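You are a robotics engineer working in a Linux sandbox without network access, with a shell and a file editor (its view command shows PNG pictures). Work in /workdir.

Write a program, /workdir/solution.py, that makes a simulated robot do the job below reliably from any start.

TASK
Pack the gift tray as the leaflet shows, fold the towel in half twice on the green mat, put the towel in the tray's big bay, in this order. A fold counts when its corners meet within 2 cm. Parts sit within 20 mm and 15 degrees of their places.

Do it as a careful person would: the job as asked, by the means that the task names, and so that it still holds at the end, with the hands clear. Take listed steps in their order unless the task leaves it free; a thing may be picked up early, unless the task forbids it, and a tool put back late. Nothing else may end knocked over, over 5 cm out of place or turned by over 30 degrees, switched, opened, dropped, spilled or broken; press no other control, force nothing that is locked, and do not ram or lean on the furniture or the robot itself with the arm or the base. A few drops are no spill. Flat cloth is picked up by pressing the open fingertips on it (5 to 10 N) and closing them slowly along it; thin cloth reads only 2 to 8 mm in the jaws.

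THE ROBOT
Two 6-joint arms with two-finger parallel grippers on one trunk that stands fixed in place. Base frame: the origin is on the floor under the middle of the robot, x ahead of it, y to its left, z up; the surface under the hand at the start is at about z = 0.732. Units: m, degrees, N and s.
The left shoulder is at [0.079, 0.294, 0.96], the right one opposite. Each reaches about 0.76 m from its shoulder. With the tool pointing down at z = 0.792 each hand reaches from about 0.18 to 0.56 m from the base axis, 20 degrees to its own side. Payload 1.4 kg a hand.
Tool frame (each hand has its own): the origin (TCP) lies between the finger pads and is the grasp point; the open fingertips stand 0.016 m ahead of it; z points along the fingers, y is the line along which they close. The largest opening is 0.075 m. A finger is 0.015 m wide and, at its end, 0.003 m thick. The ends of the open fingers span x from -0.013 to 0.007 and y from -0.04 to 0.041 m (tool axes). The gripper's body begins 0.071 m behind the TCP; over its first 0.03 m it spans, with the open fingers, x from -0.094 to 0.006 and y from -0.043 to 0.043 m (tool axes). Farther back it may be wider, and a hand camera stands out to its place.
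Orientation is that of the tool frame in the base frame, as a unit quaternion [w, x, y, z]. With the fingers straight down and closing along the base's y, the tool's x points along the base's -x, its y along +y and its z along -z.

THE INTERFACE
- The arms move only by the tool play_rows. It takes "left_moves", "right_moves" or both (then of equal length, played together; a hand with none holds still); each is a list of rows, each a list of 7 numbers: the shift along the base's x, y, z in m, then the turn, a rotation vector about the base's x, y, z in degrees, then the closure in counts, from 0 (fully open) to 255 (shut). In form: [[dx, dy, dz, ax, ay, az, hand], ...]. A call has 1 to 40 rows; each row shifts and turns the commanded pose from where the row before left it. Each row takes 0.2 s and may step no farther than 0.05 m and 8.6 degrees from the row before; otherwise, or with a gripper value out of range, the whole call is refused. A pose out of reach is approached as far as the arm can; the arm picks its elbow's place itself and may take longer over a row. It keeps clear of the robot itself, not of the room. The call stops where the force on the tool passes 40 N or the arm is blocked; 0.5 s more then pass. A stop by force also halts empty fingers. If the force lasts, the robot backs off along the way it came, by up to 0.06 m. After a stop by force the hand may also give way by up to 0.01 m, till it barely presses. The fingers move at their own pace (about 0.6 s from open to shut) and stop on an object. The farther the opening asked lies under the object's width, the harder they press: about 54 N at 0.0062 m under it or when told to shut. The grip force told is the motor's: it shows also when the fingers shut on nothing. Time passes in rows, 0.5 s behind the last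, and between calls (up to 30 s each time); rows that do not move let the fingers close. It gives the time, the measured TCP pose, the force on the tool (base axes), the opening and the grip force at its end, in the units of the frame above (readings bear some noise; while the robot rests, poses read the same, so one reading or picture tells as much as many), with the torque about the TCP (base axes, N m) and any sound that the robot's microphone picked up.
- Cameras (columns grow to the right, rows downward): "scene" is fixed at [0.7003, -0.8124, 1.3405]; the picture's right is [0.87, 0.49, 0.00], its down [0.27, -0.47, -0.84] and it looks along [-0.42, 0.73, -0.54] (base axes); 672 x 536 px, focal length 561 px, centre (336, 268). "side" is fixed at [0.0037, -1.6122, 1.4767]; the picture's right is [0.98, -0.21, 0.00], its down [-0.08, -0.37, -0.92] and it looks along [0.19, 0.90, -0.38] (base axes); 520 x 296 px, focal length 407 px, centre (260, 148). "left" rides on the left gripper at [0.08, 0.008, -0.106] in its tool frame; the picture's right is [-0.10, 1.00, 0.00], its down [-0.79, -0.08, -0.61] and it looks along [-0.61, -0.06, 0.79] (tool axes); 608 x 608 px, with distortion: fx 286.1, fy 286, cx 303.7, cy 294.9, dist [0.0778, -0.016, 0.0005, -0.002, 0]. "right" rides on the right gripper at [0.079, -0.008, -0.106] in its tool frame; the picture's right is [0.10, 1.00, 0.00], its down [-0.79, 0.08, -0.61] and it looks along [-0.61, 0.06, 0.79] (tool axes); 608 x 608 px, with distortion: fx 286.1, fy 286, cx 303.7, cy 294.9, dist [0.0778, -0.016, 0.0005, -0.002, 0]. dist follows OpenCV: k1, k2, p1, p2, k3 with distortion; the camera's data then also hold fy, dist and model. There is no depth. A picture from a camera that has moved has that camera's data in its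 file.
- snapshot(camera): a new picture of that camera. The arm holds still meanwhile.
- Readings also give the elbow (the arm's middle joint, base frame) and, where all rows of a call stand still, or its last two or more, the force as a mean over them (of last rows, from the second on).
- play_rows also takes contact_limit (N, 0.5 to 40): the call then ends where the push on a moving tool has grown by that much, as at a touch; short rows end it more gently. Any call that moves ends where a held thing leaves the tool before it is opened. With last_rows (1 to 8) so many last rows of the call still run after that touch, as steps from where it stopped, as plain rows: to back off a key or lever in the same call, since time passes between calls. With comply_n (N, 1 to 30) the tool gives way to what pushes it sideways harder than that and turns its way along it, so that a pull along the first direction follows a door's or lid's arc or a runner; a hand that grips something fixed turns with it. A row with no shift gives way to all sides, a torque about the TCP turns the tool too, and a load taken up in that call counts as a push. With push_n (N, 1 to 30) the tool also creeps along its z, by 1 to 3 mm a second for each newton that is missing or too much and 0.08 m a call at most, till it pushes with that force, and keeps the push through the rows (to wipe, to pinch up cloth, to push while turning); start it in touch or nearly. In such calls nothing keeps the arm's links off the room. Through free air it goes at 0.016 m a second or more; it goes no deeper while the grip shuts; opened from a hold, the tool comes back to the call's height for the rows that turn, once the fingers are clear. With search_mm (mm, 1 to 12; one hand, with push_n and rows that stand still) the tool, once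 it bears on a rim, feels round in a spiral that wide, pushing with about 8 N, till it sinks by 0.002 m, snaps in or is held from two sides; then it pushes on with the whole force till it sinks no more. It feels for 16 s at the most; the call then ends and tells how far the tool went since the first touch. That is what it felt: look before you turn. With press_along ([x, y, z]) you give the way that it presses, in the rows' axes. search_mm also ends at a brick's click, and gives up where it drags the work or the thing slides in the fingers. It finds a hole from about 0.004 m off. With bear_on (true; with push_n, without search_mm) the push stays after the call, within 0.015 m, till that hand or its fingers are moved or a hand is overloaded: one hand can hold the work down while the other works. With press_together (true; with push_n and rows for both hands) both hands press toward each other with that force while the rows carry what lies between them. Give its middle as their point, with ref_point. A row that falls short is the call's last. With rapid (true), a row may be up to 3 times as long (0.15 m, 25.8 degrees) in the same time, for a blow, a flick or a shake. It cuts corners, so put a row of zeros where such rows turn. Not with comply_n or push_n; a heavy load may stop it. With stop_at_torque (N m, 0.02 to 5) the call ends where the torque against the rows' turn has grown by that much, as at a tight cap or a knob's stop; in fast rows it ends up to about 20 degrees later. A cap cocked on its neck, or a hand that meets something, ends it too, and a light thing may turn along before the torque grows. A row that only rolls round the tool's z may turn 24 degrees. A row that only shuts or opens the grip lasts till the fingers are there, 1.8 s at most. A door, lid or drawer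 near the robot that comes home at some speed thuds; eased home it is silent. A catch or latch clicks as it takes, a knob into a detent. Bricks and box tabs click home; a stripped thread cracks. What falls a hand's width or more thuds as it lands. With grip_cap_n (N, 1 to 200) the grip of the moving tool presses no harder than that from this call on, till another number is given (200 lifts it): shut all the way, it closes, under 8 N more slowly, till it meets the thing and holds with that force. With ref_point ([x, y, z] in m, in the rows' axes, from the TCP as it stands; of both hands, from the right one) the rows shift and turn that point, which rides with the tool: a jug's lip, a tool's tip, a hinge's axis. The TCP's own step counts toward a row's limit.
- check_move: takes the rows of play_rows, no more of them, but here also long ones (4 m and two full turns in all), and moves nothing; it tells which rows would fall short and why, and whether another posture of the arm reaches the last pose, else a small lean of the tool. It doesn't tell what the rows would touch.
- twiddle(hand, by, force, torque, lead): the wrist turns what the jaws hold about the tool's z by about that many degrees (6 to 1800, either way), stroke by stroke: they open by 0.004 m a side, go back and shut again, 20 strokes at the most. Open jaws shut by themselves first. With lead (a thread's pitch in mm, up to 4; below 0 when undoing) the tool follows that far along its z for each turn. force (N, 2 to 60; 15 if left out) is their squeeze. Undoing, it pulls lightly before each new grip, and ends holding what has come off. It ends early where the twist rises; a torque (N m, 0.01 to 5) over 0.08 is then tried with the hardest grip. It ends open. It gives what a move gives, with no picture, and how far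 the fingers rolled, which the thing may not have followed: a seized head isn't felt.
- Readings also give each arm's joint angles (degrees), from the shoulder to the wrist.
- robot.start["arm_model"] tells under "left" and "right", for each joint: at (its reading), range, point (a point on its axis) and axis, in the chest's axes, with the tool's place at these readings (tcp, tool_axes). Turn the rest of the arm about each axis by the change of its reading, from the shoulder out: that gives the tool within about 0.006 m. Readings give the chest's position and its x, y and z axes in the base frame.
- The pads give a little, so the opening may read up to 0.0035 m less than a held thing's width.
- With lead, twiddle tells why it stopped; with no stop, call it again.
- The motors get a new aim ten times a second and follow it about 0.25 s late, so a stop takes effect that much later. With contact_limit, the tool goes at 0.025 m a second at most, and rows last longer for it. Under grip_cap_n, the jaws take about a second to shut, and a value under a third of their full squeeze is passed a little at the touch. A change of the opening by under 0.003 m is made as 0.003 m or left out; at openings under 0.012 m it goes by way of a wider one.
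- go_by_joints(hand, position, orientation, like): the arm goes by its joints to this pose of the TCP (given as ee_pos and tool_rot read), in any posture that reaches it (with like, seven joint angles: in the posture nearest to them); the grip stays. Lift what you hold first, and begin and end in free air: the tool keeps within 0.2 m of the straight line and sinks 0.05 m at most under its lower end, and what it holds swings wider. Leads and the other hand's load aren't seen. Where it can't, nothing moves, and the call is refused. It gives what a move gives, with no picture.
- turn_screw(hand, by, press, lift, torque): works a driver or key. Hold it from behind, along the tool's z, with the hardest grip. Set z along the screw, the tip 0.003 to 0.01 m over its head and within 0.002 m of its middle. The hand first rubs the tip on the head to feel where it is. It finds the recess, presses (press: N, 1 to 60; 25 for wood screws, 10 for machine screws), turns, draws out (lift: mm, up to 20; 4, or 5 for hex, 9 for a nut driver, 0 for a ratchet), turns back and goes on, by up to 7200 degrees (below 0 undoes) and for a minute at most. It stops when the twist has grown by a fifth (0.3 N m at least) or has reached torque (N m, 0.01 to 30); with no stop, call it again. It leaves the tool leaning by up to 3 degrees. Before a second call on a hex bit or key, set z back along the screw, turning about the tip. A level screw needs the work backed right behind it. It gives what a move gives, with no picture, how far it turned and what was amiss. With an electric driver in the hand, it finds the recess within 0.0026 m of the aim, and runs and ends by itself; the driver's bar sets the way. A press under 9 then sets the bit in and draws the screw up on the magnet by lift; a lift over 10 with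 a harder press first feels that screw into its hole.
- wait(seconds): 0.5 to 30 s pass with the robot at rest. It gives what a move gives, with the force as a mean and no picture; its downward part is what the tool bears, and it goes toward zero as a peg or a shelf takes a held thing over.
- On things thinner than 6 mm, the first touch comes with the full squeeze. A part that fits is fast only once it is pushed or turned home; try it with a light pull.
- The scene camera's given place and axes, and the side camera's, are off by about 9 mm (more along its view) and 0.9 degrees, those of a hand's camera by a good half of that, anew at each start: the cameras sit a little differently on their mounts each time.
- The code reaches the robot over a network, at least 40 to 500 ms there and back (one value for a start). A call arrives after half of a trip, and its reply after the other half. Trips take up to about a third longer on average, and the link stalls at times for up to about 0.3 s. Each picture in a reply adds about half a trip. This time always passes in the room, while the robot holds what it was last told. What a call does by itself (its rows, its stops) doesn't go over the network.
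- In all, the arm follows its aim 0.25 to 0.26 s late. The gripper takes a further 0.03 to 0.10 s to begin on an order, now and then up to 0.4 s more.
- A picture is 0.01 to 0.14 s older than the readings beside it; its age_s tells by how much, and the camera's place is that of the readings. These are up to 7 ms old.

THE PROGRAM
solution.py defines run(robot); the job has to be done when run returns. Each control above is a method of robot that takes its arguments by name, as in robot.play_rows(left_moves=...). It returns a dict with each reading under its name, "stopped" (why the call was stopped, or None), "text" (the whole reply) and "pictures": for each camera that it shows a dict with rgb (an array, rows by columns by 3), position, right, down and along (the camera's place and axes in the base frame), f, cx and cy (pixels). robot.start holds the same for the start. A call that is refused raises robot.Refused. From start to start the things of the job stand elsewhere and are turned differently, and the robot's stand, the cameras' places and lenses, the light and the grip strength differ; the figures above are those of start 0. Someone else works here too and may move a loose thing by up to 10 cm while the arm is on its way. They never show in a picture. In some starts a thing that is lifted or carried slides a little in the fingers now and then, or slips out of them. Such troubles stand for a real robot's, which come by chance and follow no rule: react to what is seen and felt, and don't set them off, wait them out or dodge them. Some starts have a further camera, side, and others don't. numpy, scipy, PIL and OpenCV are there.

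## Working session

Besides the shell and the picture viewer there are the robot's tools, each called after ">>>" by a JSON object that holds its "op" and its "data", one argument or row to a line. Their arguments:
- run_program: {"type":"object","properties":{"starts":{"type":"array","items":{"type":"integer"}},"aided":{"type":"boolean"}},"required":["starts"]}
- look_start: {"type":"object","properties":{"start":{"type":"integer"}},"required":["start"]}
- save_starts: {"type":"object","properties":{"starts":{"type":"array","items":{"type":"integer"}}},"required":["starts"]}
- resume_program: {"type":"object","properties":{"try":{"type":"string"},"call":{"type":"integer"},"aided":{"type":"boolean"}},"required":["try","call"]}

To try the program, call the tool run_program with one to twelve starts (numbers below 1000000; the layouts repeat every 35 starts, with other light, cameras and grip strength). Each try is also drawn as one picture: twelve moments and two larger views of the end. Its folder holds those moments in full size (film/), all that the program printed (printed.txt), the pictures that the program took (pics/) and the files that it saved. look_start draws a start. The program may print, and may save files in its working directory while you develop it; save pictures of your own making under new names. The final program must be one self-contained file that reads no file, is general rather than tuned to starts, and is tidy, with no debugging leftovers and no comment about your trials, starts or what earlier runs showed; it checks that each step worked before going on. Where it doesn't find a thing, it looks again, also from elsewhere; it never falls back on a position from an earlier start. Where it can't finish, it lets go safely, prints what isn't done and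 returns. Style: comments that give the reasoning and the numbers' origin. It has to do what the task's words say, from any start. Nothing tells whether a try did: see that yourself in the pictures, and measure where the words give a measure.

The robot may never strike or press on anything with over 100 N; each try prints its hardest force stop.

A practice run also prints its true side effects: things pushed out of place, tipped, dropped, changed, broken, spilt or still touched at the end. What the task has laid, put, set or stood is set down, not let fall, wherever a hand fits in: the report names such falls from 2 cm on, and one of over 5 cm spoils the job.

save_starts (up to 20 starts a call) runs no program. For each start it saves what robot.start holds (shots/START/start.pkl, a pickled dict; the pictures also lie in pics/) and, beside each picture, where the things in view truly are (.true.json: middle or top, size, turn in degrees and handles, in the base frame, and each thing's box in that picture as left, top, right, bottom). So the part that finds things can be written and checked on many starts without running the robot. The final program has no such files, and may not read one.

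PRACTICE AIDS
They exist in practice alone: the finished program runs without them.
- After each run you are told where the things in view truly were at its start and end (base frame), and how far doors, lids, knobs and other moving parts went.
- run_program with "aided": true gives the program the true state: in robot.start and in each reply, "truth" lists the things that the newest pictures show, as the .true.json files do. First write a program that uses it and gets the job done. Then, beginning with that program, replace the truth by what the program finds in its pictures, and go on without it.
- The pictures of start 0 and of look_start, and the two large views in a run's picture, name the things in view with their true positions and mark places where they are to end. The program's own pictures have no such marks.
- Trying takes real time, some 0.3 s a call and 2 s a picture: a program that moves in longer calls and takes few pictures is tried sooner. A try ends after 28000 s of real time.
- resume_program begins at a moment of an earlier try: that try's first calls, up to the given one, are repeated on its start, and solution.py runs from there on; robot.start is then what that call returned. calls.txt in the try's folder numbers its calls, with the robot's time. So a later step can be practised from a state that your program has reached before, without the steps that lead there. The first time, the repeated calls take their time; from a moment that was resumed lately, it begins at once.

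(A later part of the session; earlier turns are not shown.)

```bash
cd /workdir; cat src/i_plan.py
```

```text
# ---------------------------------------------------------------------------------------------
# Planning how a part is moved
# ---------------------------------------------------------------------------------------------

HOVER = 0.060            # above the grip: the fingers are clear and the camera has the part in view
RELEASE_SPARE = 0.004    # the jaws open this much wider than the part to let it go
# How much wider than the part the jaws open to take it, the margin kept to its neighbours, and
# what settling for less costs.
APPROACHES = ((0.020, 0.006, 0.0), (0.014, 0.003, 1.5), (0.009, 0.002, 4.0), (0.006, 0.0, 7.0))
# What slips out should not fall far, but what slides 2 cm down in the jaws must still clear the towel.
CARRY_LIFTS = (0.038, 0.048, 0.075, 0.095, 0.12)
RELAY_COST = 3.0
TUG = 0.045              # how far a part is drawn along where no grip is in reach

Plan = collections.namedtuple("Plan", "cost hand grip opening goal")


class Planner:
    """The ways in which the arms can move one part, with everything else as it lies now."""

    def __init__(self, scene, part):
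        self.scene, self.arms, self.part = scene, scene.arms, part
        self.space = scene.space(without=part)

    def places(self):
        """The poses in the tray that look as the leaflet shows the part, with their costs.

        A part gives way to its neighbours by a few mm. Where the hand does not fit in, a small one
        may also be let go of askew or a few mm up.
        """
        part, leeway = self.part, [(0, y, 0, 0, 0.3 * abs(y)) for y in (0, -3, 3, -6)]
        if not (part.soft or part.round):
            leeway += [(x, 0, z, yaw, 3 + 0.5 * (z + abs(yaw)) - 0.2 * x)
                       for x, z, yaw in itertools.product((0, -3), (0, 3, 7), (0, -5, 5))]
        frames, costs = [], []
        for x, y, z, yaw, cost in leeway:
            frames += [self.arms.calibration.tray @ flat_pose(*part.aim + (x * 1e-3, y * 1e-3), z * 1e-3, turn + yaw)
                       for turn in part.turns]
            tight = sum(self.space.headroom(carry(frames[-1], part.surface), margin) < -0.002
                        for margin in (0.0, 0.002, 0.004))
            costs += [cost + 1.5 * tight] * len(part.turns)
        return np.array(frames), np.array(costs) - min(costs)

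    def relays(self, attitudes=(np.eye(3),)):
        """Free poses on the towel where one hand can leave the part for the other, with their costs."""
        part, mat = self.part, self.arms.calibration.mat
        frames, costs = [], []
        for attitude, x, y, yaw in itertools.product(attitudes, np.arange(-0.09, 0.1, 0.03),
                                                     np.arange(-0.15, 0.16, 0.05), range(0, 360, 20)):
            frame = pose((x, y, 0), rot_z(yaw) @ attitude)
            if (np.abs(carry(frame, part.surface)[:, :2]) < TOWEL_HALF - 0.012).all():
                frame = self.scene.rested(part, mat @ frame)
                if self.space.headroom(carry(frame, part.surface), 0.015) > -0.001:
                    frames.append(frame)
                    costs.append(5 * math.hypot(x, y))
        return np.reshape(frames, (-1, 4, 4)), np.array(costs)

    def strain(self, hand, frames, grips, room=2.0):
        """For each frame and grip, how awkward the arm's posture is; infinite if out of reach."""
        tools = frames[:, None] @ grips
        joints = self.arms.calibration.rough_joints(hand, tools)
        rooms = joint_room(joints)
        tilt = np.degrees(np.arcsin(np.clip(-tools[..., 2, 0], -1, 1)))
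        cost = (((tilt - 18) / 20) ** 2 + (joints[..., 5] / 70) ** 2 + (tools[..., 2, 1] / 0.15) ** 2
                + 20 / np.maximum(rooms, 1))
        return np.where((rooms > room) & (tools[..., 2, 2] < -0.4), cost, np.inf)

    def fits(self, hand, tool, opening, margin=0.0):
        """Whether the arm can come down to this pose, the jaws this far open."""
        joints = self.arms.calibration.joints_for(hand, tool)
        return (opening <= OPEN and joint_room(joints) > 1
                and self.arms.headroom(hand, joints, self.space, margin, opening) > 0.001
                and self.arms.above(hand, tool, HOVER) is not None)

    def approach(self, hand, grip):
        """The opening with which this grip can be taken, and its cost; None if it cannot."""
        width = self.part.width(grip)
        for spare, margin, cost in APPROACHES if width < OPEN else ():
            opening = min(width + spare, OPEN)
            if self.fits(hand, self.part.pose @ self.part.grips[grip], opening, margin):
                return opening, cost + max(0.0, width - 0.061) * 500
        return None

    def carry_path(self, hand, start, goal, load, width):
        """The lowest free way from above one tool pose to above another, as joint angles."""
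        base = ARM_BASE[hand] * (1, 1, 0)
        bearings = [math.degrees(math.atan2(tool[1, 3] - base[1], tool[0, 3] - base[0]))
                    for tool in (start, goal)]
        # The arm swings, and seen from it the tool goes in a line, bowed in or out if need be.
        # Swinging first takes the hand away from the wall; swinging last, from the leaflet.
        orders = (((0, 1), (0, 1)), ((0, 0.7), (0.35, 1)), ((0.35, 1), (0, 0.7)))
        for lift in CARRY_LIFTS:
            ends = [self.arms.above(hand, tool, lift) for tool in (start, goal)]
            if ends[0] is None or ends[1] is None:
                break
            ends = [inverse(pose(base, rot_z(bearing))) @ tool for bearing, tool in zip(bearings, ends)]
            count = 6 + int(abs(bearings[1] - bearings[0]) / 2 + len(pose_line(*ends)) / 2)
            for bow, (swing, line) in itertools.product((0.0, -0.06, 0.06), orders):
                tools = [pose(base, rot_z(np.interp(share, swing, bearings)))
                         @ shifted(blend(*ends, np.interp(share, line, (0, 1))),
                                   (bow * math.sin(math.pi * share), 0, 0))
                         for share in np.linspace(0, 1, count)]
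                if (joint_room(self.arms.calibration.rough_joints(hand, np.array(tools))) > 0).all():
                    path = self.arms.reach(hand, tools, room=-1.0)
                    if path is not None and self.arms.is_free(hand, path, self.space, width, load):
                        return path
        return None

    def way(self, hand, start, hold, width, goals, costs):
        """With the part in this hold, the cheapest goal that works out: its index and the path."""
        load = carry(inverse(hold), self.part.surface)
        rows = (row for row in np.argsort(costs)[:20]
                if costs[row] < np.inf and self.fits(hand, goals[row] @ hold, width + RELEASE_SPARE))
        for row in itertools.islice(rows, 2):
            path = self.carry_path(hand, start, goals[row] @ hold, load, width)
            if path is not None:
                return row, path
        return None

    def plan(self, hand, goals, goal_costs):
        """The cheapest way for one hand to move the part to one of the goals; None if none."""
        part = self.part
        picks = self.strain(hand, part.pose[None], part.grips)[0] + part.grip_costs
        grips = np.flatnonzero(picks < picks.min() + 25)
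        if not len(grips) or not len(goals):
            return None
        costs = picks[grips] + self.strain(hand, goals, part.grips[part.holds[grips]]) + goal_costs[:, None]
        best, tries = Plan(np.inf, hand, None, None, None), 0
        for column in np.argsort(costs.min(0)):
            grip, hold = grips[column], part.holds[grips[column]]
            if costs[:, column].min() >= best.cost or tries > 40:
                break
            approach = self.approach(hand, grip)
            if approach:
                totals = costs[:, column] + approach[1]
                tries += totals.min() < best.cost
                way = self.way(hand, part.pose @ part.grips[grip], part.grips[hold], part.width(hold),
                               goals, np.where(totals < best.cost, totals, np.inf))
                if way:
                    best = Plan(totals[way[0]], hand, grip, approach[0], goals[way[0]])
        return best if best.cost < np.inf else None

    def plan_either(self, goals, costs):
        return min(filter(None, (self.plan(hand, goals, costs) for hand in HANDS)), default=None)

    def good_relays(self):
        """The relays, each with what it would cost the right hand to go on from there into the tray."""
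        part, (places, place_costs) = self.part, self.places()
        square = np.flatnonzero(part.grip_costs < 4)
        endings = self.strain("right", places, part.grips[square]) + part.grip_costs[square] + place_costs[:, None]
        grips = {}
        for row, column in zip(*np.unravel_index(np.argsort(endings, axis=None), endings.shape)):
            if len(grips) == 24 or endings[row, column] > min(grips.values(), default=50) + 3:
                break
            grip = square[column]
            if self.fits("right", places[row] @ part.grips[grip], part.width(grip) + RELEASE_SPARE):
                grips.setdefault(grip, endings[row, column])
        relays, costs = self.relays()
        onward = self.strain("right", relays, part.grips[list(grips)]) + list(grips.values())
        return relays, costs + RELAY_COST + onward.min(1, initial=60)

    def next_move(self):
        """Straight into the tray if the right hand can do that well, else by way of the towel."""
        direct = self.plan("right", *self.places())
        relays, costs = self.good_relays()
        useful = costs < min(direct.cost if direct else np.inf, costs.min(initial=60) + 6)
        plan = min(filter(None, (direct, self.plan_either(relays[useful], costs[useful]))), default=None)
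        plan = plan or self.plan_either(relays, costs)
        if not plan and self.part.pose[2, 2] < 0.5:
            # Fallen over where it cannot be righted in one move, it is first laid on its side on the towel.
            plan = self.plan_either(*self.relays([turn for turn in self.part.topples if turn[2, 2] > -0.5]))
        return plan

    def tugs(self):
        """The shifts along the table after which the part could be taken, best first."""
        part, here, plans = self.part, self.part.pose, []
        front = min(carry(inverse(self.arms.calibration.mat) @ here, part.surface)[:, 0].min(), -MAT_HALF[0])
        for shift in (TUG * rot_z(angle)[:, 0] for angle in range(0, 360, 30)):
            swept = carry(here, part.surface) + np.array([shift / 2, shift])[:, None]
            if (self.space.headroom(swept, 0.002) > -0.003
                    and carry(inverse(self.arms.calibration.mat), swept)[..., 0].min() >= front):
                part.pose = shifted(here, shift)
                plan = self.plan_either(*self.relays([here[:3, :3]]))
                plans += [(plan.cost, plan.hand, shift)] if plan else []
        part.pose = here
        return [plan[1:] for plan in sorted(plans, key=lambda plan: plan[0])]

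    def touches(self, space, shift):
        """Where shut fingertips can move the part that way, with costs: on foam, or else behind it."""
        part, forward = self.part, unit(shift)
        ahead, aside = np.mgrid[-12:7, -4:5].reshape(2, -1) * part.radius / 8
        spots = carry(part.pose, part.middle) + ahead[:, None] * forward + aside[:, None] * np.cross(UP, forward)
        ground = self.space.heights[FINE_GRID.index(spots)]
        around = space.heights[FINE_GRID.index(spots[:, None] + LINK_BALL / 7)] - ground[:, None]    # 6 mm all round
        if part.soft:
            usable = (np.ptp(around, axis=1) < 0.004) & (around.min(1) > 0.015) & (around.max(1) < 0.036)
            spots[:, 2] = ground + around.max(1)
            aside = np.abs(aside) + np.abs(ahead - part.radius / 4)       # drawn from behind, it would turn
        else:
            usable = (around.max(1) < 0.002) & (space.heights[FINE_GRID.index(spots + 0.015 * forward)] > ground + 0.008)
            spots[:, 2] = ground + 0.008
        return spots[usable], np.abs(aside[usable]) / part.radius * 10

    def tug(self):
        """A hand, its pose with the shut fingertips at the part, and a shift; None if there is none."""
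        space, dent = self.scene.space(), 0.005 if self.part.soft else -0.002
        grips = np.array([tip_pose(np.zeros(3), *angles) for angles in itertools.product(
            range(0, 360, 15), range(-10, 51, 10), range(-60, 61, 10))])
        for hand, shift in self.tugs():
            spots, costs = self.touches(space, shift)
            costs = costs[:, None] + self.strain(hand, np.reshape([pose(s) for s in spots], (-1, 4, 4)), grips) / 10
            for row, column in zip(*np.unravel_index(np.argsort(costs, axis=None)[:1500], costs.shape)):
                tool = shifted(grips[column], spots[row])
                if (costs[row, column] < np.inf and space.headroom(carry(tool, hand_points(0.0)), 0.0) > -dent
                        and all(self.fits(hand, end, 0.0, 0.003) for end in (tool, shifted(tool, shift)))):
                    return hand, tool, shift if self.part.soft else shift + 0.01 * unit(shift)
        return None
```

```bash
cd /workdir; cat src/a_geom.py src/b_calib.py
```

```text
"""Pack the bath-set gift tray, fold the towel twice and lay it in the tray's big bay.

The readings put a hand up to some degrees off, so the program first calibrates both arms and
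their cameras on the mat and the tray, and then plans in true coordinates (m, degrees).
"""
import collections
import contextlib
import copy
import functools
import itertools
import math

import cv2
import numpy as np
from scipy import ndimage, spatial

HANDS = ("left", "right")
UP = np.array([0.0, 0.0, 1.0])

# Sizes of the things of the job. Heights are above the floor.
TABLE_Z = 0.730
MAT_Z = 0.732
MAT_HALF = np.array([0.160, 0.210])
TRAY_HALF = np.array([0.135, 0.185])
TRAY_TOP_Z = 0.766
TRAY_FLOOR_Z = 0.735


class Trouble(Exception):
    """A step of the job could not be done."""


# ---------------------------------------------------------------------------------------------
# Poses and kinematics
# ---------------------------------------------------------------------------------------------

def rotation(vector):
    return cv2.Rodrigues(np.radians(np.asarray(vector, float)))[0]


def rotation_vector(matrix):
    return np.degrees(cv2.Rodrigues(np.ascontiguousarray(matrix))[0].ravel())


def rot_x(angle):
    c, s = math.cos(math.radians(angle)), math.sin(math.radians(angle))
    return np.array([[1, 0, 0], [0, c, -s], [0, s, c]])


def rot_y(angle):
    c, s = math.cos(math.radians(angle)), math.sin(math.radians(angle))
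    return np.array([[c, 0, s], [0, 1, 0], [-s, 0, c]])


def rot_z(angle):
    c, s = math.cos(math.radians(angle)), math.sin(math.radians(angle))
    return np.array([[c, -s, 0], [s, c, 0], [0, 0, 1]])


def wrap(angle, period=360.0):
    return (angle + period / 2) % period - period / 2


def unit(vector):
    return vector / np.maximum(np.linalg.norm(vector, axis=-1, keepdims=True), 1e-12)


def pose(position, axes=None):
    result = np.eye(4)
    result[:3, 3] = position
    if axes is not None:
        result[:3, :3] = axes
    return result


def flat_pose(x, y, z, yaw):
    return pose((x, y, z), rot_z(yaw))


def yaw_of(frame):
    return math.degrees(math.atan2(frame[1, 0], frame[0, 0]))


def inverse(frame):
    return pose(-frame[:3, :3].T @ frame[:3, 3], frame[:3, :3].T)


def carry(frame, points):
    """Points given in a frame, in that frame's parent."""
    return np.asarray(points, float) @ frame[:3, :3].T + frame[:3, 3]


def shifted(frame, shift):
    return pose(frame[:3, 3] + shift, frame[:3, :3])


def blend(a, b, share):
    turn = rotation(share * rotation_vector(b[:3, :3] @ a[:3, :3].T))
    return pose(a[:3, 3] + share * (b[:3, 3] - a[:3, 3]), turn @ a[:3, :3])


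def gap(a, b):
    """Distance and angle between two poses."""
    return (np.linalg.norm(b[:3, 3] - a[:3, 3]),
            np.linalg.norm(rotation_vector(b[:3, :3] @ a[:3, :3].T)))


def box_corners(low, high):
    return np.array(list(itertools.product(*zip(low, high))), float)


def box_surface(low, high, spacing):
    """Points on the faces of a box."""
    lines = [np.linspace(a, b, 2 + int((b - a) / spacing)) for a, b in zip(low, high)]
    points = np.stack(np.meshgrid(*lines, indexing="ij"), -1).reshape(-1, 3)
    return points[(np.isclose(points, low) | np.isclose(points, high)).any(1)]


def tool_axes(heading, tilt, bank=0.0):
    """Fingers down, the camera looking towards `heading`, the fingers tilted that way by `tilt`.

    Without bank the closing line stays level, so both fingertips are equally high.
    """
    return rot_z(heading) @ rot_y(-tilt) @ rot_x(bank) @ np.diag([-1.0, 1.0, -1.0])


def tip_pose(point, heading, tilt, bank=0.0):
    """The tool's pose with the middle between its fingertips' lower edges at this point."""
    axes = tool_axes(heading, tilt, bank)
    return pose(point - axes @ (np.clip(tilt, -3, 3) * 0.001, 0, FINGERTIP_Z), axes)


# Link lengths and joint ranges as arm_model gives them (its locked third joint is left out).
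SHOULDER_OFFSET, UPPER_ARM, FOREARM, WRIST_LINK = 0.020, 0.2640, 0.2522, 0.0740
FOREARM_BEND = 13.75
TCP_FROM_WRIST = np.array([0.0437, 0.0, 0.1663])
JOINT_RANGE = np.array([[-148, 173], [-88, 118], [2, 175], [-88, 88], [2, 178], [-118, 118]], float)
MIRROR = {"left": -1.0, "right": 1.0}
ARM_BASE = {"left": np.array([0.06, 0.30, 0.96]), "right": np.array([0.06, -0.30, 0.96])}


def arm_chain(hand, joints):
    """The tool's pose, a point on each joint's axis, and each joint's axis."""
    side = MIRROR[hand]
    plane = rot_z(side * joints[0])
    shoulder = ARM_BASE[hand] + plane[:, 0] * SHOULDER_OFFSET
    elbow = shoulder + plane @ rot_y(joints[1])[:, 2] * UPPER_ARM
    pitch = elbow + plane @ rot_y(joints[1] + joints[2] - FOREARM_BEND)[:, 2] * FOREARM
    link = plane @ rot_y(joints[1] + joints[2] + joints[3])
    wrist = pitch + link[:, 2] * WRIST_LINK
    axes = link @ rot_x(side * (joints[4] - 90)) @ rot_z(side * joints[5])
    across = plane[:, 1]
    return (pose(wrist + axes @ TCP_FROM_WRIST, axes),
            np.array([ARM_BASE[hand], shoulder, elbow, pitch, wrist, wrist]),
            np.array([side * UP, across, across, across, side * link[:, 0], side * axes[:, 2]]))


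def solve_arm(hand, tools):
    """The joint angles (elbow up) for one tool pose or an array of them; NaN where too far away."""
    side = MIRROR[hand]
    x, y, z = np.moveaxis(tools[..., :3, 3] - tools[..., :3, :3] @ TCP_FROM_WRIST - ARM_BASE[hand], -1, 0)
    bearing = np.arctan2(y, x)
    # The tool's axes as seen in the arm's own upright plane.
    c, s = np.cos(bearing)[..., None], np.sin(bearing)[..., None]
    ahead = c * tools[..., 0, :3] + s * tools[..., 1, :3]
    aside = c * tools[..., 1, :3] - s * tools[..., 0, :3]
    pitch = np.arctan2(ahead[..., 2], tools[..., 2, 2]) % (2 * np.pi)
    swing = -np.arcsin(np.clip(aside[..., 2], -1, 1))
    roll = np.arctan2(aside[..., 0], aside[..., 1])
    out = np.hypot(x, y) - SHOULDER_OFFSET - WRIST_LINK * np.sin(pitch)
    up = z - WRIST_LINK * np.cos(pitch)
    cosine = (out ** 2 + up ** 2 - UPPER_ARM ** 2 - FOREARM ** 2) / (2 * UPPER_ARM * FOREARM)
    bend = np.arccos(np.where(np.abs(cosine) <= 1, cosine, np.nan))
    shoulder = np.arctan2(out, up) - np.arctan2(FOREARM * np.sin(bend), UPPER_ARM + FOREARM * cosine)
    elbow = bend + math.radians(FOREARM_BEND)
    return np.degrees(np.stack([side * bearing, shoulder, elbow, pitch - shoulder - elbow,
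                                np.pi / 2 + side * swing, side * roll], -1))


def joint_room(joints):
    """Degrees to the nearest joint limit.

    An elbow within 16 degrees of straight counts as one: there the arm swings and misreads forces.
    """
    room = np.minimum(joints - JOINT_RANGE[:, 0], JOINT_RANGE[:, 1] - joints).min(-1)
    return np.nan_to_num(np.minimum(room, joints[..., 2] - FOREARM_BEND - 16), nan=-180.0)


def gravity_torques(tool, points, axes):
    """Rough torque of the arm's own weight about each joint (N m), from masses of a light arm."""
    masses = np.array([1.2, 0.5, 0.6, 0.4, 0.4, 0.7])
    places = np.array([(points[1] + points[2]) / 2, points[2], (points[2] + points[3]) / 2,
                       points[3], points[4], points[4] + tool[:3, :3] @ (0.01, 0.0, 0.07)])
    beyond = np.arange(6) >= np.array([0, 0, 2, 4, 5, 5])[:, None]
    lever = (beyond * masses) @ places - (beyond @ masses)[:, None] * points
    return 9.81 * (lever[:, 0] * axes[:, 1] - lever[:, 1] * axes[:, 0])


# One finger, seen from the side and from the camera (tool axes, stereo from two openings):
# for each z, the x of its flaring far edge and its thickness. Its near edge is straight.
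FINGER_NEAR_X = 0.0055
FINGERTIP_Z = 0.016
FINGER_Z = np.array([16, 10, 2, -4, -9, -14, -20, -26, -34, -42, -49, -55, -60]) * 1e-3
FINGER_FAR_X = np.array([-6, -10.5, -18.5, -24, -28.5, -33.5, -38, -44, -53, -64, -77, -90, -92]) * 1e-3
FINGER_THICKNESS = np.array([3.2, 3.9, 5.3, 6.4, 7.3, 8.6, 10.3, 12.8, 16.3, 19.0, 21.8, 23.6, 24]) * 1e-3
FINGER_PAD = 0.001      # the visible inner face lies this far behind the opening that is read
OPEN = 0.075


def finger_points(opening, side):
    """Corners of one finger's cross-sections: (section, corner, xyz), outer corners first."""
    inner = np.full_like(FINGER_Z, side * (opening / 2 + FINGER_PAD))
    outer = side * (opening / 2 + FINGER_THICKNESS)
    near = np.full_like(FINGER_Z, FINGER_NEAR_X)
    return np.stack([np.c_[near, outer, FINGER_Z], np.c_[FINGER_FAR_X, outer, FINGER_Z],
                     np.c_[FINGER_FAR_X, inner, FINGER_Z], np.c_[near, inner, FINGER_Z]], axis=1)


# ---------------------------------------------------------------------------------------------
# Pictures
# ---------------------------------------------------------------------------------------------

def sample(image, pixels):
    """Bilinear values of an image at a two-dimensional array of pixel positions."""
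    pixels = pixels.astype(np.float32)
    return cv2.remap(image, pixels[..., 0], pixels[..., 1], cv2.INTER_LINEAR,
                     borderMode=cv2.BORDER_CONSTANT)


def disc(radius):
    return cv2.getStructuringElement(cv2.MORPH_ELLIPSE, (2 * radius + 1, 2 * radius + 1))


def grown(mask, radius):
    return cv2.dilate(mask.astype(np.uint8), disc(radius)) > 0


def opened(mask, radius):
    return cv2.morphologyEx(mask.astype(np.uint8), cv2.MORPH_OPEN, disc(radius)) > 0


def fill_hull(image, pixels, value):
    hull = cv2.convexHull(np.round(np.clip(pixels, -3e4, 3e4) * 16).astype(np.int32))
    cv2.fillConvexPoly(image, hull, value, cv2.LINE_8, 4)


def outline_points(colours, inside, outside, least_area):
    """Points, to a fraction of a pixel, where a region of one kind borders on another."""
    inside = opened(inside, 1).astype(np.uint8)
    height, width = inside.shape
    steps = np.arange(-4, 4.01, 0.5)
    found = [np.zeros((0, 2))]
    for contour in cv2.findContours(inside, cv2.RETR_LIST, cv2.CHAIN_APPROX_NONE)[0]:
        if cv2.contourArea(contour) < least_area:
            continue
        points = contour[:, 0].astype(float)
        along = unit(np.roll(points, -5, 0) - np.roll(points, 5, 0))
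        points, normals = points[::3], np.c_[-along[::3, 1], along[::3, 0]]
        keep = (points.min(1) > 7) & (points[:, 0] < width - 8) & (points[:, 1] < height - 8)
        beside = np.round(points + 5 * normals).astype(int)
        keep[keep] = outside[beside[keep, 1], beside[keep, 0]]
        points, normals = points[keep], normals[keep]
        if not len(points):
            continue
        # The edge lies where the share of the inner colour along the normal adds up to.
        values = sample(colours, points[:, None] + normals[:, None] * steps[:, None])
        outer = values[:, -2:].mean(1)
        step = values[:, :2].mean(1) - outer
        share = np.einsum("nkc,nc->nk", values - outer[:, None], step)
        share = np.clip(share / ((step ** 2).sum(1)[:, None] + 1e-6), 0, 1)
        found.append(points + normals * (share.sum(1) * 0.5 - 4.25)[:, None])
    return np.vstack(found)


class View:
    """One picture with its lens and its place; for a hand camera also the arm's state."""

    def __init__(self, picture, hand=None, joints=None, slack=None, opening=None):
        self.rgb = picture["rgb"]
        self.height, self.width = self.rgb.shape[:2]
        self.focus = np.array([picture["f"], picture.get("fy", picture["f"])], float)
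        self.centre = np.array([picture["cx"], picture["cy"]], float)
        self.distortion = np.array(picture.get("dist", np.zeros(5)), float)
        u, _, v = np.linalg.svd(np.array([picture[k] for k in ("right", "down", "along")]).T)
        self.camera = pose(picture["position"], u @ v)
        self.hand, self.joints, self.slack, self.opening = hand, joints, slack, opening
        self.tool = None
        self.clear = np.ones((self.height, self.width), bool)    # not hidden by the own hand

    def classify(self, gains):
        """Sort the pixels by colour shares, which shade and exposure leave alone."""
        smooth = cv2.GaussianBlur(self.rgb.astype(np.float32), (0, 0), 1.0)
        colours, burnt = smooth * gains.astype(np.float32) + 4, smooth > 245     # 4 calms the dark pixels
        self.colours = np.where(burnt, colours.max(2, keepdims=True), colours)      # white stays white
        self.brightness = self.colours.sum(2)
        self.shares = self.colours / self.brightness[..., None]
        self.steps = np.hypot(*np.gradient(np.log(self.brightness)))      # per pixel
        r, g, b = np.moveaxis(self.shares, 2, 0)
        self.green = (g - r > 0.04) & (g - b > 0.02)
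        wood = (g - b > 0.075) & (r - g > 0.035) & (g - b < 0.14 + 0.6 * (r - g))
        # With its red burnt out, wood turns cream, and then cannot be told from the soap. Specks of
        # cream, up to 12 pixels wide, may be the tips of the brush's bristles.
        cream = grown(self.rgb[..., 0] > 240, 1) & (g - b > 0.025) & (g - b < 0.16) & ~wood
        self.wood, self.cream = wood | cream, opened(cream, 6)
        self.table = (r - g > 0.05) & (g - b < 0.045)
        self.blue = (b - r > 0.07) & (b > g)

    def pixels_of(self, local):
        """Pixels of points in the camera's frame; those behind it land far outside."""
        x, y = np.moveaxis(local[..., :2] / np.maximum(local[..., 2:], 1e-4), -1, 0)
        k1, k2, p1, p2, k3 = self.distortion
        r2 = np.minimum(x * x + y * y, 2.6)      # the lens model ends at the picture's corners
        radial = 1 + r2 * (k1 + r2 * (k2 + r2 * k3))
        xc, yc = np.clip(x, -1.6, 1.6), np.clip(y, -1.6, 1.6)
        bent = np.stack([x * radial + 2 * p1 * xc * yc + p2 * (r2 + 2 * xc * xc),
                         y * radial + p1 * (r2 + 2 * yc * yc) + 2 * p2 * xc * yc], -1)
        return bent * self.focus + self.centre

    def project(self, points):
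        return self.pixels_of((np.asarray(points, float) - self.camera[:3, 3]) @ self.camera[:3, :3])

    def depths(self, points):
        return (np.asarray(points, float) - self.camera[:3, 3]) @ self.camera[:3, 2]

    def shows(self, point):
        """How large things look at this point (1/m); 0 if it is out of sight."""
        column, row = np.round(self.project(point)).astype(int)
        inside = 20 < column < self.width - 20 and 20 < row < self.height - 20
        return 1 / np.linalg.norm(point - self.camera[:3, 3]) if inside and self.clear[row, column] else 0.0

    def rays(self, pixels):
        """Directions through pixels, in the camera's frame, scaled to a depth of 1."""
        pixels = np.asarray(pixels, float).reshape(-1, 2)
        rays = np.c_[(pixels - self.centre) / self.focus, np.ones(len(pixels))]
        for _ in range(6):
            rays[:, :2] += (pixels - self.pixels_of(rays)) / self.focus / 1.1
        return rays

    def on_plane(self, pixels, z):
        rays = self.rays(pixels) @ self.camera[:3, :3].T
        depth = (z - self.camera[2, 3]) / np.minimum(rays[:, 2:], -1e-3)
        return self.camera[:3, 3] + rays * depth

    def mask_hand(self, mount):
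        """Mark what the fingers and the gripper's body hide."""
        hidden = np.zeros((self.height, self.width), np.uint8)
        to_camera = inverse(mount)
        for side in (-1, 1):
            finger = self.pixels_of(carry(to_camera, finger_points(self.opening, side)))
            for first in range(0, len(finger) - 1, 3):
                fill_hull(hidden, finger[first:first + 4].reshape(-1, 2), 1)
        # Everything below the fingers' bases in the picture is the gripper, or of no use.
        edge = [(FINGER_NEAR_X, y, -0.053) for y in np.linspace(-0.11, 0.11, 12)]
        below = np.vstack([self.pixels_of(carry(to_camera, edge)),
                           [(2 * self.width, 2 * self.height), (-self.width, 2 * self.height)]])
        cv2.fillPoly(hidden, [np.round(below).astype(np.int32)], 1)
        self.clear = ~grown(hidden, 3)

    def fixture_edges(self):
        """Rays along the outlines of the mat and of the tray."""
        table = self.table & self.clear
        mat = outline_points(self.colours, self.green & self.clear, table, 300)
        tray = outline_points(self.colours, self.wood & self.clear,
                              table | (self.green & self.clear), 3000)
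        return self.rays(mat), self.rays(tray)


class Grid:
    """A map of the table top as an array with x along its rows and y along its columns."""

    def __init__(self, low, high, cell):
        self.low, self.cell = np.array(low, float), cell
        xs, ys = (np.arange(a, b, cell) for a, b in zip(low, high))
        self.points = np.stack(np.meshgrid(xs, ys, indexing="ij"), -1)
        self.shape = self.points.shape[:2]

    def lookup(self, view, z):
        """The pixel of every cell at height z."""
        return view.project(np.dstack([self.points, np.full(self.shape, z)]))

    def gather(self, views, z, layer):
        """Per cell, the sum over the views of layer(view) where the cell is in sight."""
        return sum(sample((layer(view) * view.clear).astype(np.float32), self.lookup(view, z))
                   for view in views)

    def index(self, points):
        cells = np.round((np.asarray(points)[..., :2] - self.low) / self.cell).astype(int)
        return (np.clip(cells[..., 0], 0, self.shape[0] - 1),
                np.clip(cells[..., 1], 0, self.shape[1] - 1))

    def local(self, frame):
        """The cells' x and y in a frame that lies flat."""
        return (self.points - frame[:2, 3]) @ frame[:2, :2]


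TABLE_GRID = Grid((0.0, -0.95), (1.0, 0.85), 0.005)


def find_rectangle(evidence, half, yaws=range(-88, 92, 4)):
    """The place (x, y, yaw) of a rectangle of known size with most evidence in it, least around."""
    border = 0.025
    reach = int(np.linalg.norm(half + border) / TABLE_GRID.cell) + 1
    offsets = np.stack(np.mgrid[-reach:reach + 1, -reach:reach + 1], -1) * TABLE_GRID.cell
    best = (-math.inf, None)
    for yaw in yaws:
        outside = (np.abs(offsets @ rot_z(yaw)[:2, :2]) - half).max(-1)
        inside, around = outside <= 0, (outside > 0) & (outside <= border)
        score = cv2.filter2D(np.clip(evidence, -1, 1).astype(np.float32), -1,
                             (inside / inside.sum() - around / around.sum() / 2).astype(np.float32),
                             borderType=cv2.BORDER_CONSTANT)
        cell = np.unravel_index(score.argmax(), score.shape)
        if score[cell] > best[0]:
            best = (score[cell], np.append(TABLE_GRID.points[cell], yaw))
    return best[1]


# ---------------------------------------------------------------------------------------------
# Calibration
# ---------------------------------------------------------------------------------------------

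# Per arm: joint offsets (degrees), sag (degrees per N m), turn (degrees) and shift (mm) of its
# base, turn and shift of the camera on its mount. Typical values and spreads of this robot:
OFFSET, SAG, BASE_TURN, BASE_SHIFT = slice(0, 6), slice(6, 12), slice(12, 15), slice(15, 18)
MOUNT_TURN, MOUNT_SHIFT, MOUNT = slice(18, 21), slice(21, 24), slice(18, 24)
ARM_TYPICAL = np.array([0] * 6 + [0, 0.04, 0.1, 0.65, 1.0, 0] + [0, -0.8, 0] + [0] * 9, float)
ARM_SPREAD = np.array([0.8, 1.2, 1.2, 2.5, 2.0, 1.2] + [0.01, 0.08, 0.15, 0.5, 0.6, 0.5]
                      + [0.3, 0.5, 0.3] + [8, 4, 4] + [0.6] * 3 + [5, 5, 9], float)
BACKLASH = np.array([0.12, 0.07, 0.03, 0.02, 0.04, 0.03])    # degrees that a joint trails
JOINT_SCATTER = 0.06    # degrees per joint that this model leaves unexplained
EDGE_NOISE = 1.2        # px; far above the scatter, as neighbouring edge points err together


def nominal_mount(hand):
    """The hand camera's pose in the tool frame, as the robot's description gives it."""
    side = MIRROR[hand]
    along = unit(np.array([-0.609, 0.060 * side, 0.791]))
    right = unit(np.cross(along, np.cross([0.098 * side, 0.995, 0.0], along)))
    return pose((0.0795, -0.0077 * side, -0.1063), np.c_[right, np.cross(along, right), along])


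def moved_mount(hand, change):
    mount = nominal_mount(hand)
    return pose(mount[:3, 3] + change[3:] * 1e-3, rotation(change[:3]) @ mount[:3, :3])


def fit_mount(hand, views):
    """Find the camera on its mount from the outline of the open fingers in its own pictures.

    Averaged over the views, the background is a coloured blur and the fingers stay dark grey.
    Returns the mount's turn and shift, and their covariance.
    """
    view = views[0]
    image = np.mean([3 * v.colours.max(2) - 2 * v.colours.min(2) for v in views], axis=0)
    image = np.log(image).astype(np.float32)
    starts, ends = [], []
    for side in (-1, 1):
        finger = finger_points(OPEN, side)
        # Round the silhouette: up the near outer edge, over the tip, down the far inner edge.
        line = np.vstack([finger[10::-1, 0], finger[:1, 3], finger[:7, 2]])[::side]
        for a, b in zip(line, line[1:]):
            count = 1 + int(np.linalg.norm(b - a) / 0.002)
            starts += [a + (b - a) * (k + 0.4) / count for k in range(count)]
            ends += [a + (b - a) * (k + 0.6) / count for k in range(count)]

    def outline(change):
        to_camera = inverse(moved_mount(hand, change))
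        a, b = (view.pixels_of(carry(to_camera, points)) for points in (starts, ends))
        along = unit(b - a)
        return (a + b) / 2, np.c_[-along[:, 1], along[:, 0]]

    def contrast(shift):
        points, normals = outline(np.r_[0, 0, 0, shift])
        values = sample(image, points[:, None] + normals[:, None] * np.array([[-4], [4]]))
        return np.clip(values[:, 1] - values[:, 0], -0.5, 0.5).mean()

    # The mount is mostly off along the view, so search that way farthest.
    axes = nominal_mount(hand)[:3, :3]
    shifts = itertools.product(np.arange(-15, 16, 2.5), np.arange(-15, 16, 2.5), range(-28, 29, 4))
    change = np.r_[0, 0, 0, max((axes @ shift for shift in shifts), key=contrast)]
    prior = np.diag(ARM_SPREAD[MOUNT] ** -2)
    for reach in (7, 5, 3, 2, 2):
        points, normals = outline(change)
        steps = np.arange(-reach, reach + 0.01, 0.5)
        rise = np.diff(np.exp(sample(image, points[:, None] + normals[:, None] * steps[:, None])))
        weights = np.maximum(rise - 0.4 * rise.max(1, keepdims=True), 0) + 1e-9
        misses = weights @ (steps[1:] - 0.25) / weights.sum(1)
        slopes = np.array([((outline(change + 0.01 * e)[0] - points) * normals).sum(1) / 0.01
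                           for e in np.eye(6)]).T
        trust = 1 / (1 + (2 * misses / reach) ** 2) / 2.0 ** 2
        information = slopes.T @ (slopes * trust[:, None]) + prior
        change = change + np.linalg.solve(information, slopes.T @ (trust * misses) - prior @ change)
    return change, np.linalg.inv(information)


def outline_misses(camera, rays, place, half, heights):
    """By how many pixels rays pass outside the silhouette of an upright box at (x, y, yaw)."""
    rays = rays @ camera[:3, :3].T
    sides = []
    for z in heights:
        depth = (z - camera[2, 3]) / np.minimum(rays[:, 2:], -1e-3)
        local = (camera[:2, 3] + rays[:, :2] * depth - place[:2]) @ rot_z(place[2])[:2, :2]
        sides.append(np.c_[local - half, -local - half] / depth)
    return 286 * np.min(sides, axis=0).max(1)


class Calibration:
    """What is known of both arms' errors and of where the mat and the tray lie.

    Every picture that shows their outlines refines it, as in a Kalman filter.
    """
    ARM = {"left": slice(0, 24), "right": slice(24, 48)}
    MAT, TRAY = slice(48, 51), slice(51, 54)      # x and y in mm, yaw in degrees

    def __init__(self):
        self.state = np.r_[ARM_TYPICAL, ARM_TYPICAL, np.zeros(6)]
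        self.covariance = np.diag(np.r_[ARM_SPREAD, ARM_SPREAD, [40, 40, 8] * 2] ** 2)

    def place(self, which):
        return self.state[which] * (1e-3, 1e-3, 1)

    @property
    def mat(self):
        x, y, yaw = self.place(self.MAT)
        return flat_pose(x, y, MAT_Z, yaw)

    @property
    def tray(self):
        x, y, yaw = self.place(self.TRAY)
        return flat_pose(x, y, TRAY_FLOOR_Z, yaw)

    def reset(self, which, values, covariance):
        self.state[which] = values
        self.covariance[which, :] = self.covariance[:, which] = 0
        self.covariance[which, which] = covariance

    def set_mount(self, hand, change, covariance):
        first = self.ARM[hand].start
        self.reset(slice(first + MOUNT.start, first + MOUNT.stop), change, covariance)

    def mount(self, hand):
        return moved_mount(hand, self.state[self.ARM[hand]][MOUNT])

    def base(self, hand):
        errors = self.state[self.ARM[hand]]
        turn = rotation(errors[BASE_TURN])
        return pose(ARM_BASE[hand] - turn @ ARM_BASE[hand] + errors[BASE_SHIFT] * 1e-3, turn)

    def joint_errors(self, hand, joints):
        errors = self.state[self.ARM[hand]]
        return errors[OFFSET] + errors[SAG] * gravity_torques(*arm_chain(hand, joints))

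    def true_tool(self, hand, joints, slack=0.0):
        """Where the tool truly is at these joint readings."""
        true_joints = joints + self.joint_errors(hand, joints) + slack
        return self.base(hand) @ arm_chain(hand, true_joints)[0]

    def rough_joints(self, hand, tools):
        """For an array of tool poses, the joint readings, leaving out the arm's sag."""
        return solve_arm(hand, inverse(self.base(hand)) @ tools) - self.state[self.ARM[hand]][OFFSET]

    def joints_for(self, hand, tool):
        """The joint readings at which the tool truly has this pose; NaN if it is out of reach."""
        joints = self.rough_joints(hand, tool)
        if np.isnan(joints).any():
            return joints
        return joints - self.state[self.ARM[hand]][SAG] * gravity_torques(*arm_chain(hand, joints))

    def locate(self, view, scatter=0.0):
        view.tool = self.true_tool(view.hand, view.joints, view.slack + scatter)
        view.camera = view.tool @ self.mount(view.hand)

    def camera_slopes(self, view):
        """How each error of the arm turns (degrees) and shifts (mm) the view's camera."""
        chain = arm_chain(view.hand, view.joints)

        def turns(axes, points):
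            return np.c_[axes, np.cross(axes, view.camera[:3, 3] - points) * math.radians(1e3)].T

        def shifts(axes):
            return np.c_[np.zeros((3, 3)), axes].T

        joints, tool = turns(chain[2], chain[1]), view.tool[:3, :3].T
        return np.hstack([joints, joints * gravity_torques(*chain),
                          turns(np.eye(3), ARM_BASE[view.hand]), shifts(np.eye(3)),
                          turns(tool, view.camera[:3, 3]), shifts(tool)])

    def misses(self, view, edges, change=np.zeros(12)):
        """Misses of the mat's and the tray's outline, after a change of camera and places."""
        camera = pose(view.camera[:3, 3] + change[3:6] * 1e-3,
                      rotation(change[:3]) @ view.camera[:3, :3])
        mat, tray = (self.place(which) + step * (1e-3, 1e-3, 1)
                     for which, step in ((self.MAT, change[6:9]), (self.TRAY, change[9:])))
        return (outline_misses(camera, edges[0], mat, MAT_HALF, [MAT_Z]),
                outline_misses(camera, edges[1], tray, TRAY_HALF, [TABLE_Z, TRAY_TOP_Z]))

    def refine(self, views, tolerances, with_tray=True, expected=None):
        """Fit the state to the outlines in the views, with ever tighter tolerances (px).

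        The state is expected to be as it is, unless told otherwise. Returns the remaining misses
        on the mat and on the tray.
        """
        edges = [(mat, tray if with_tray else tray[:0]) for mat, tray in map(View.fixture_edges, views)]
        size = len(self.state)
        estimate = np.r_[self.state, np.zeros(6 * len(views))]
        before = estimate if expected is None else np.r_[expected, estimate[size:]]
        prior = np.eye(len(before)) / JOINT_SCATTER ** 2
        prior[:size, :size] = np.linalg.inv(self.covariance)
        for tolerance in tolerances:
            information, pull = prior.copy(), prior @ (before - estimate)
            for k, view in enumerate(views):
                own = slice(size + 6 * k, size + 6 * k + 6)
                self.locate(view, estimate[own])
                misses = np.concatenate(self.misses(view, edges[k]))
                slopes = np.array([np.concatenate(self.misses(view, edges[k], 0.01 * e)) - misses
                                   for e in np.eye(12)]).T / 0.01
                trust = 1 / (1 + (misses / tolerance) ** 2) ** 2
                trust /= max(EDGE_NOISE, tolerance / 2) ** 2
                link = np.zeros((12, len(before)))
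                link[:6, self.ARM[view.hand]] = self.camera_slopes(view)
                link[:6, own] = link[:6, self.ARM[view.hand]][:, OFFSET]
                link[6:, self.MAT.start:size] = np.eye(6)
                information += link.T @ (slopes.T @ (slopes * trust[:, None])) @ link
                pull -= link.T @ (slopes.T @ (trust * misses))
            estimate = estimate + np.linalg.solve(information, pull)
            self.state = estimate[:size].copy()
        self.covariance = np.linalg.inv(information)[:size, :size]
        for k, view in enumerate(views):
            self.locate(view, estimate[size + 6 * k:size + 6 * k + 6])
        misses = [self.misses(view, edge) for view, edge in zip(views, edges)]
        return [np.abs(np.concatenate(kind)) for kind in zip(*misses)]
```

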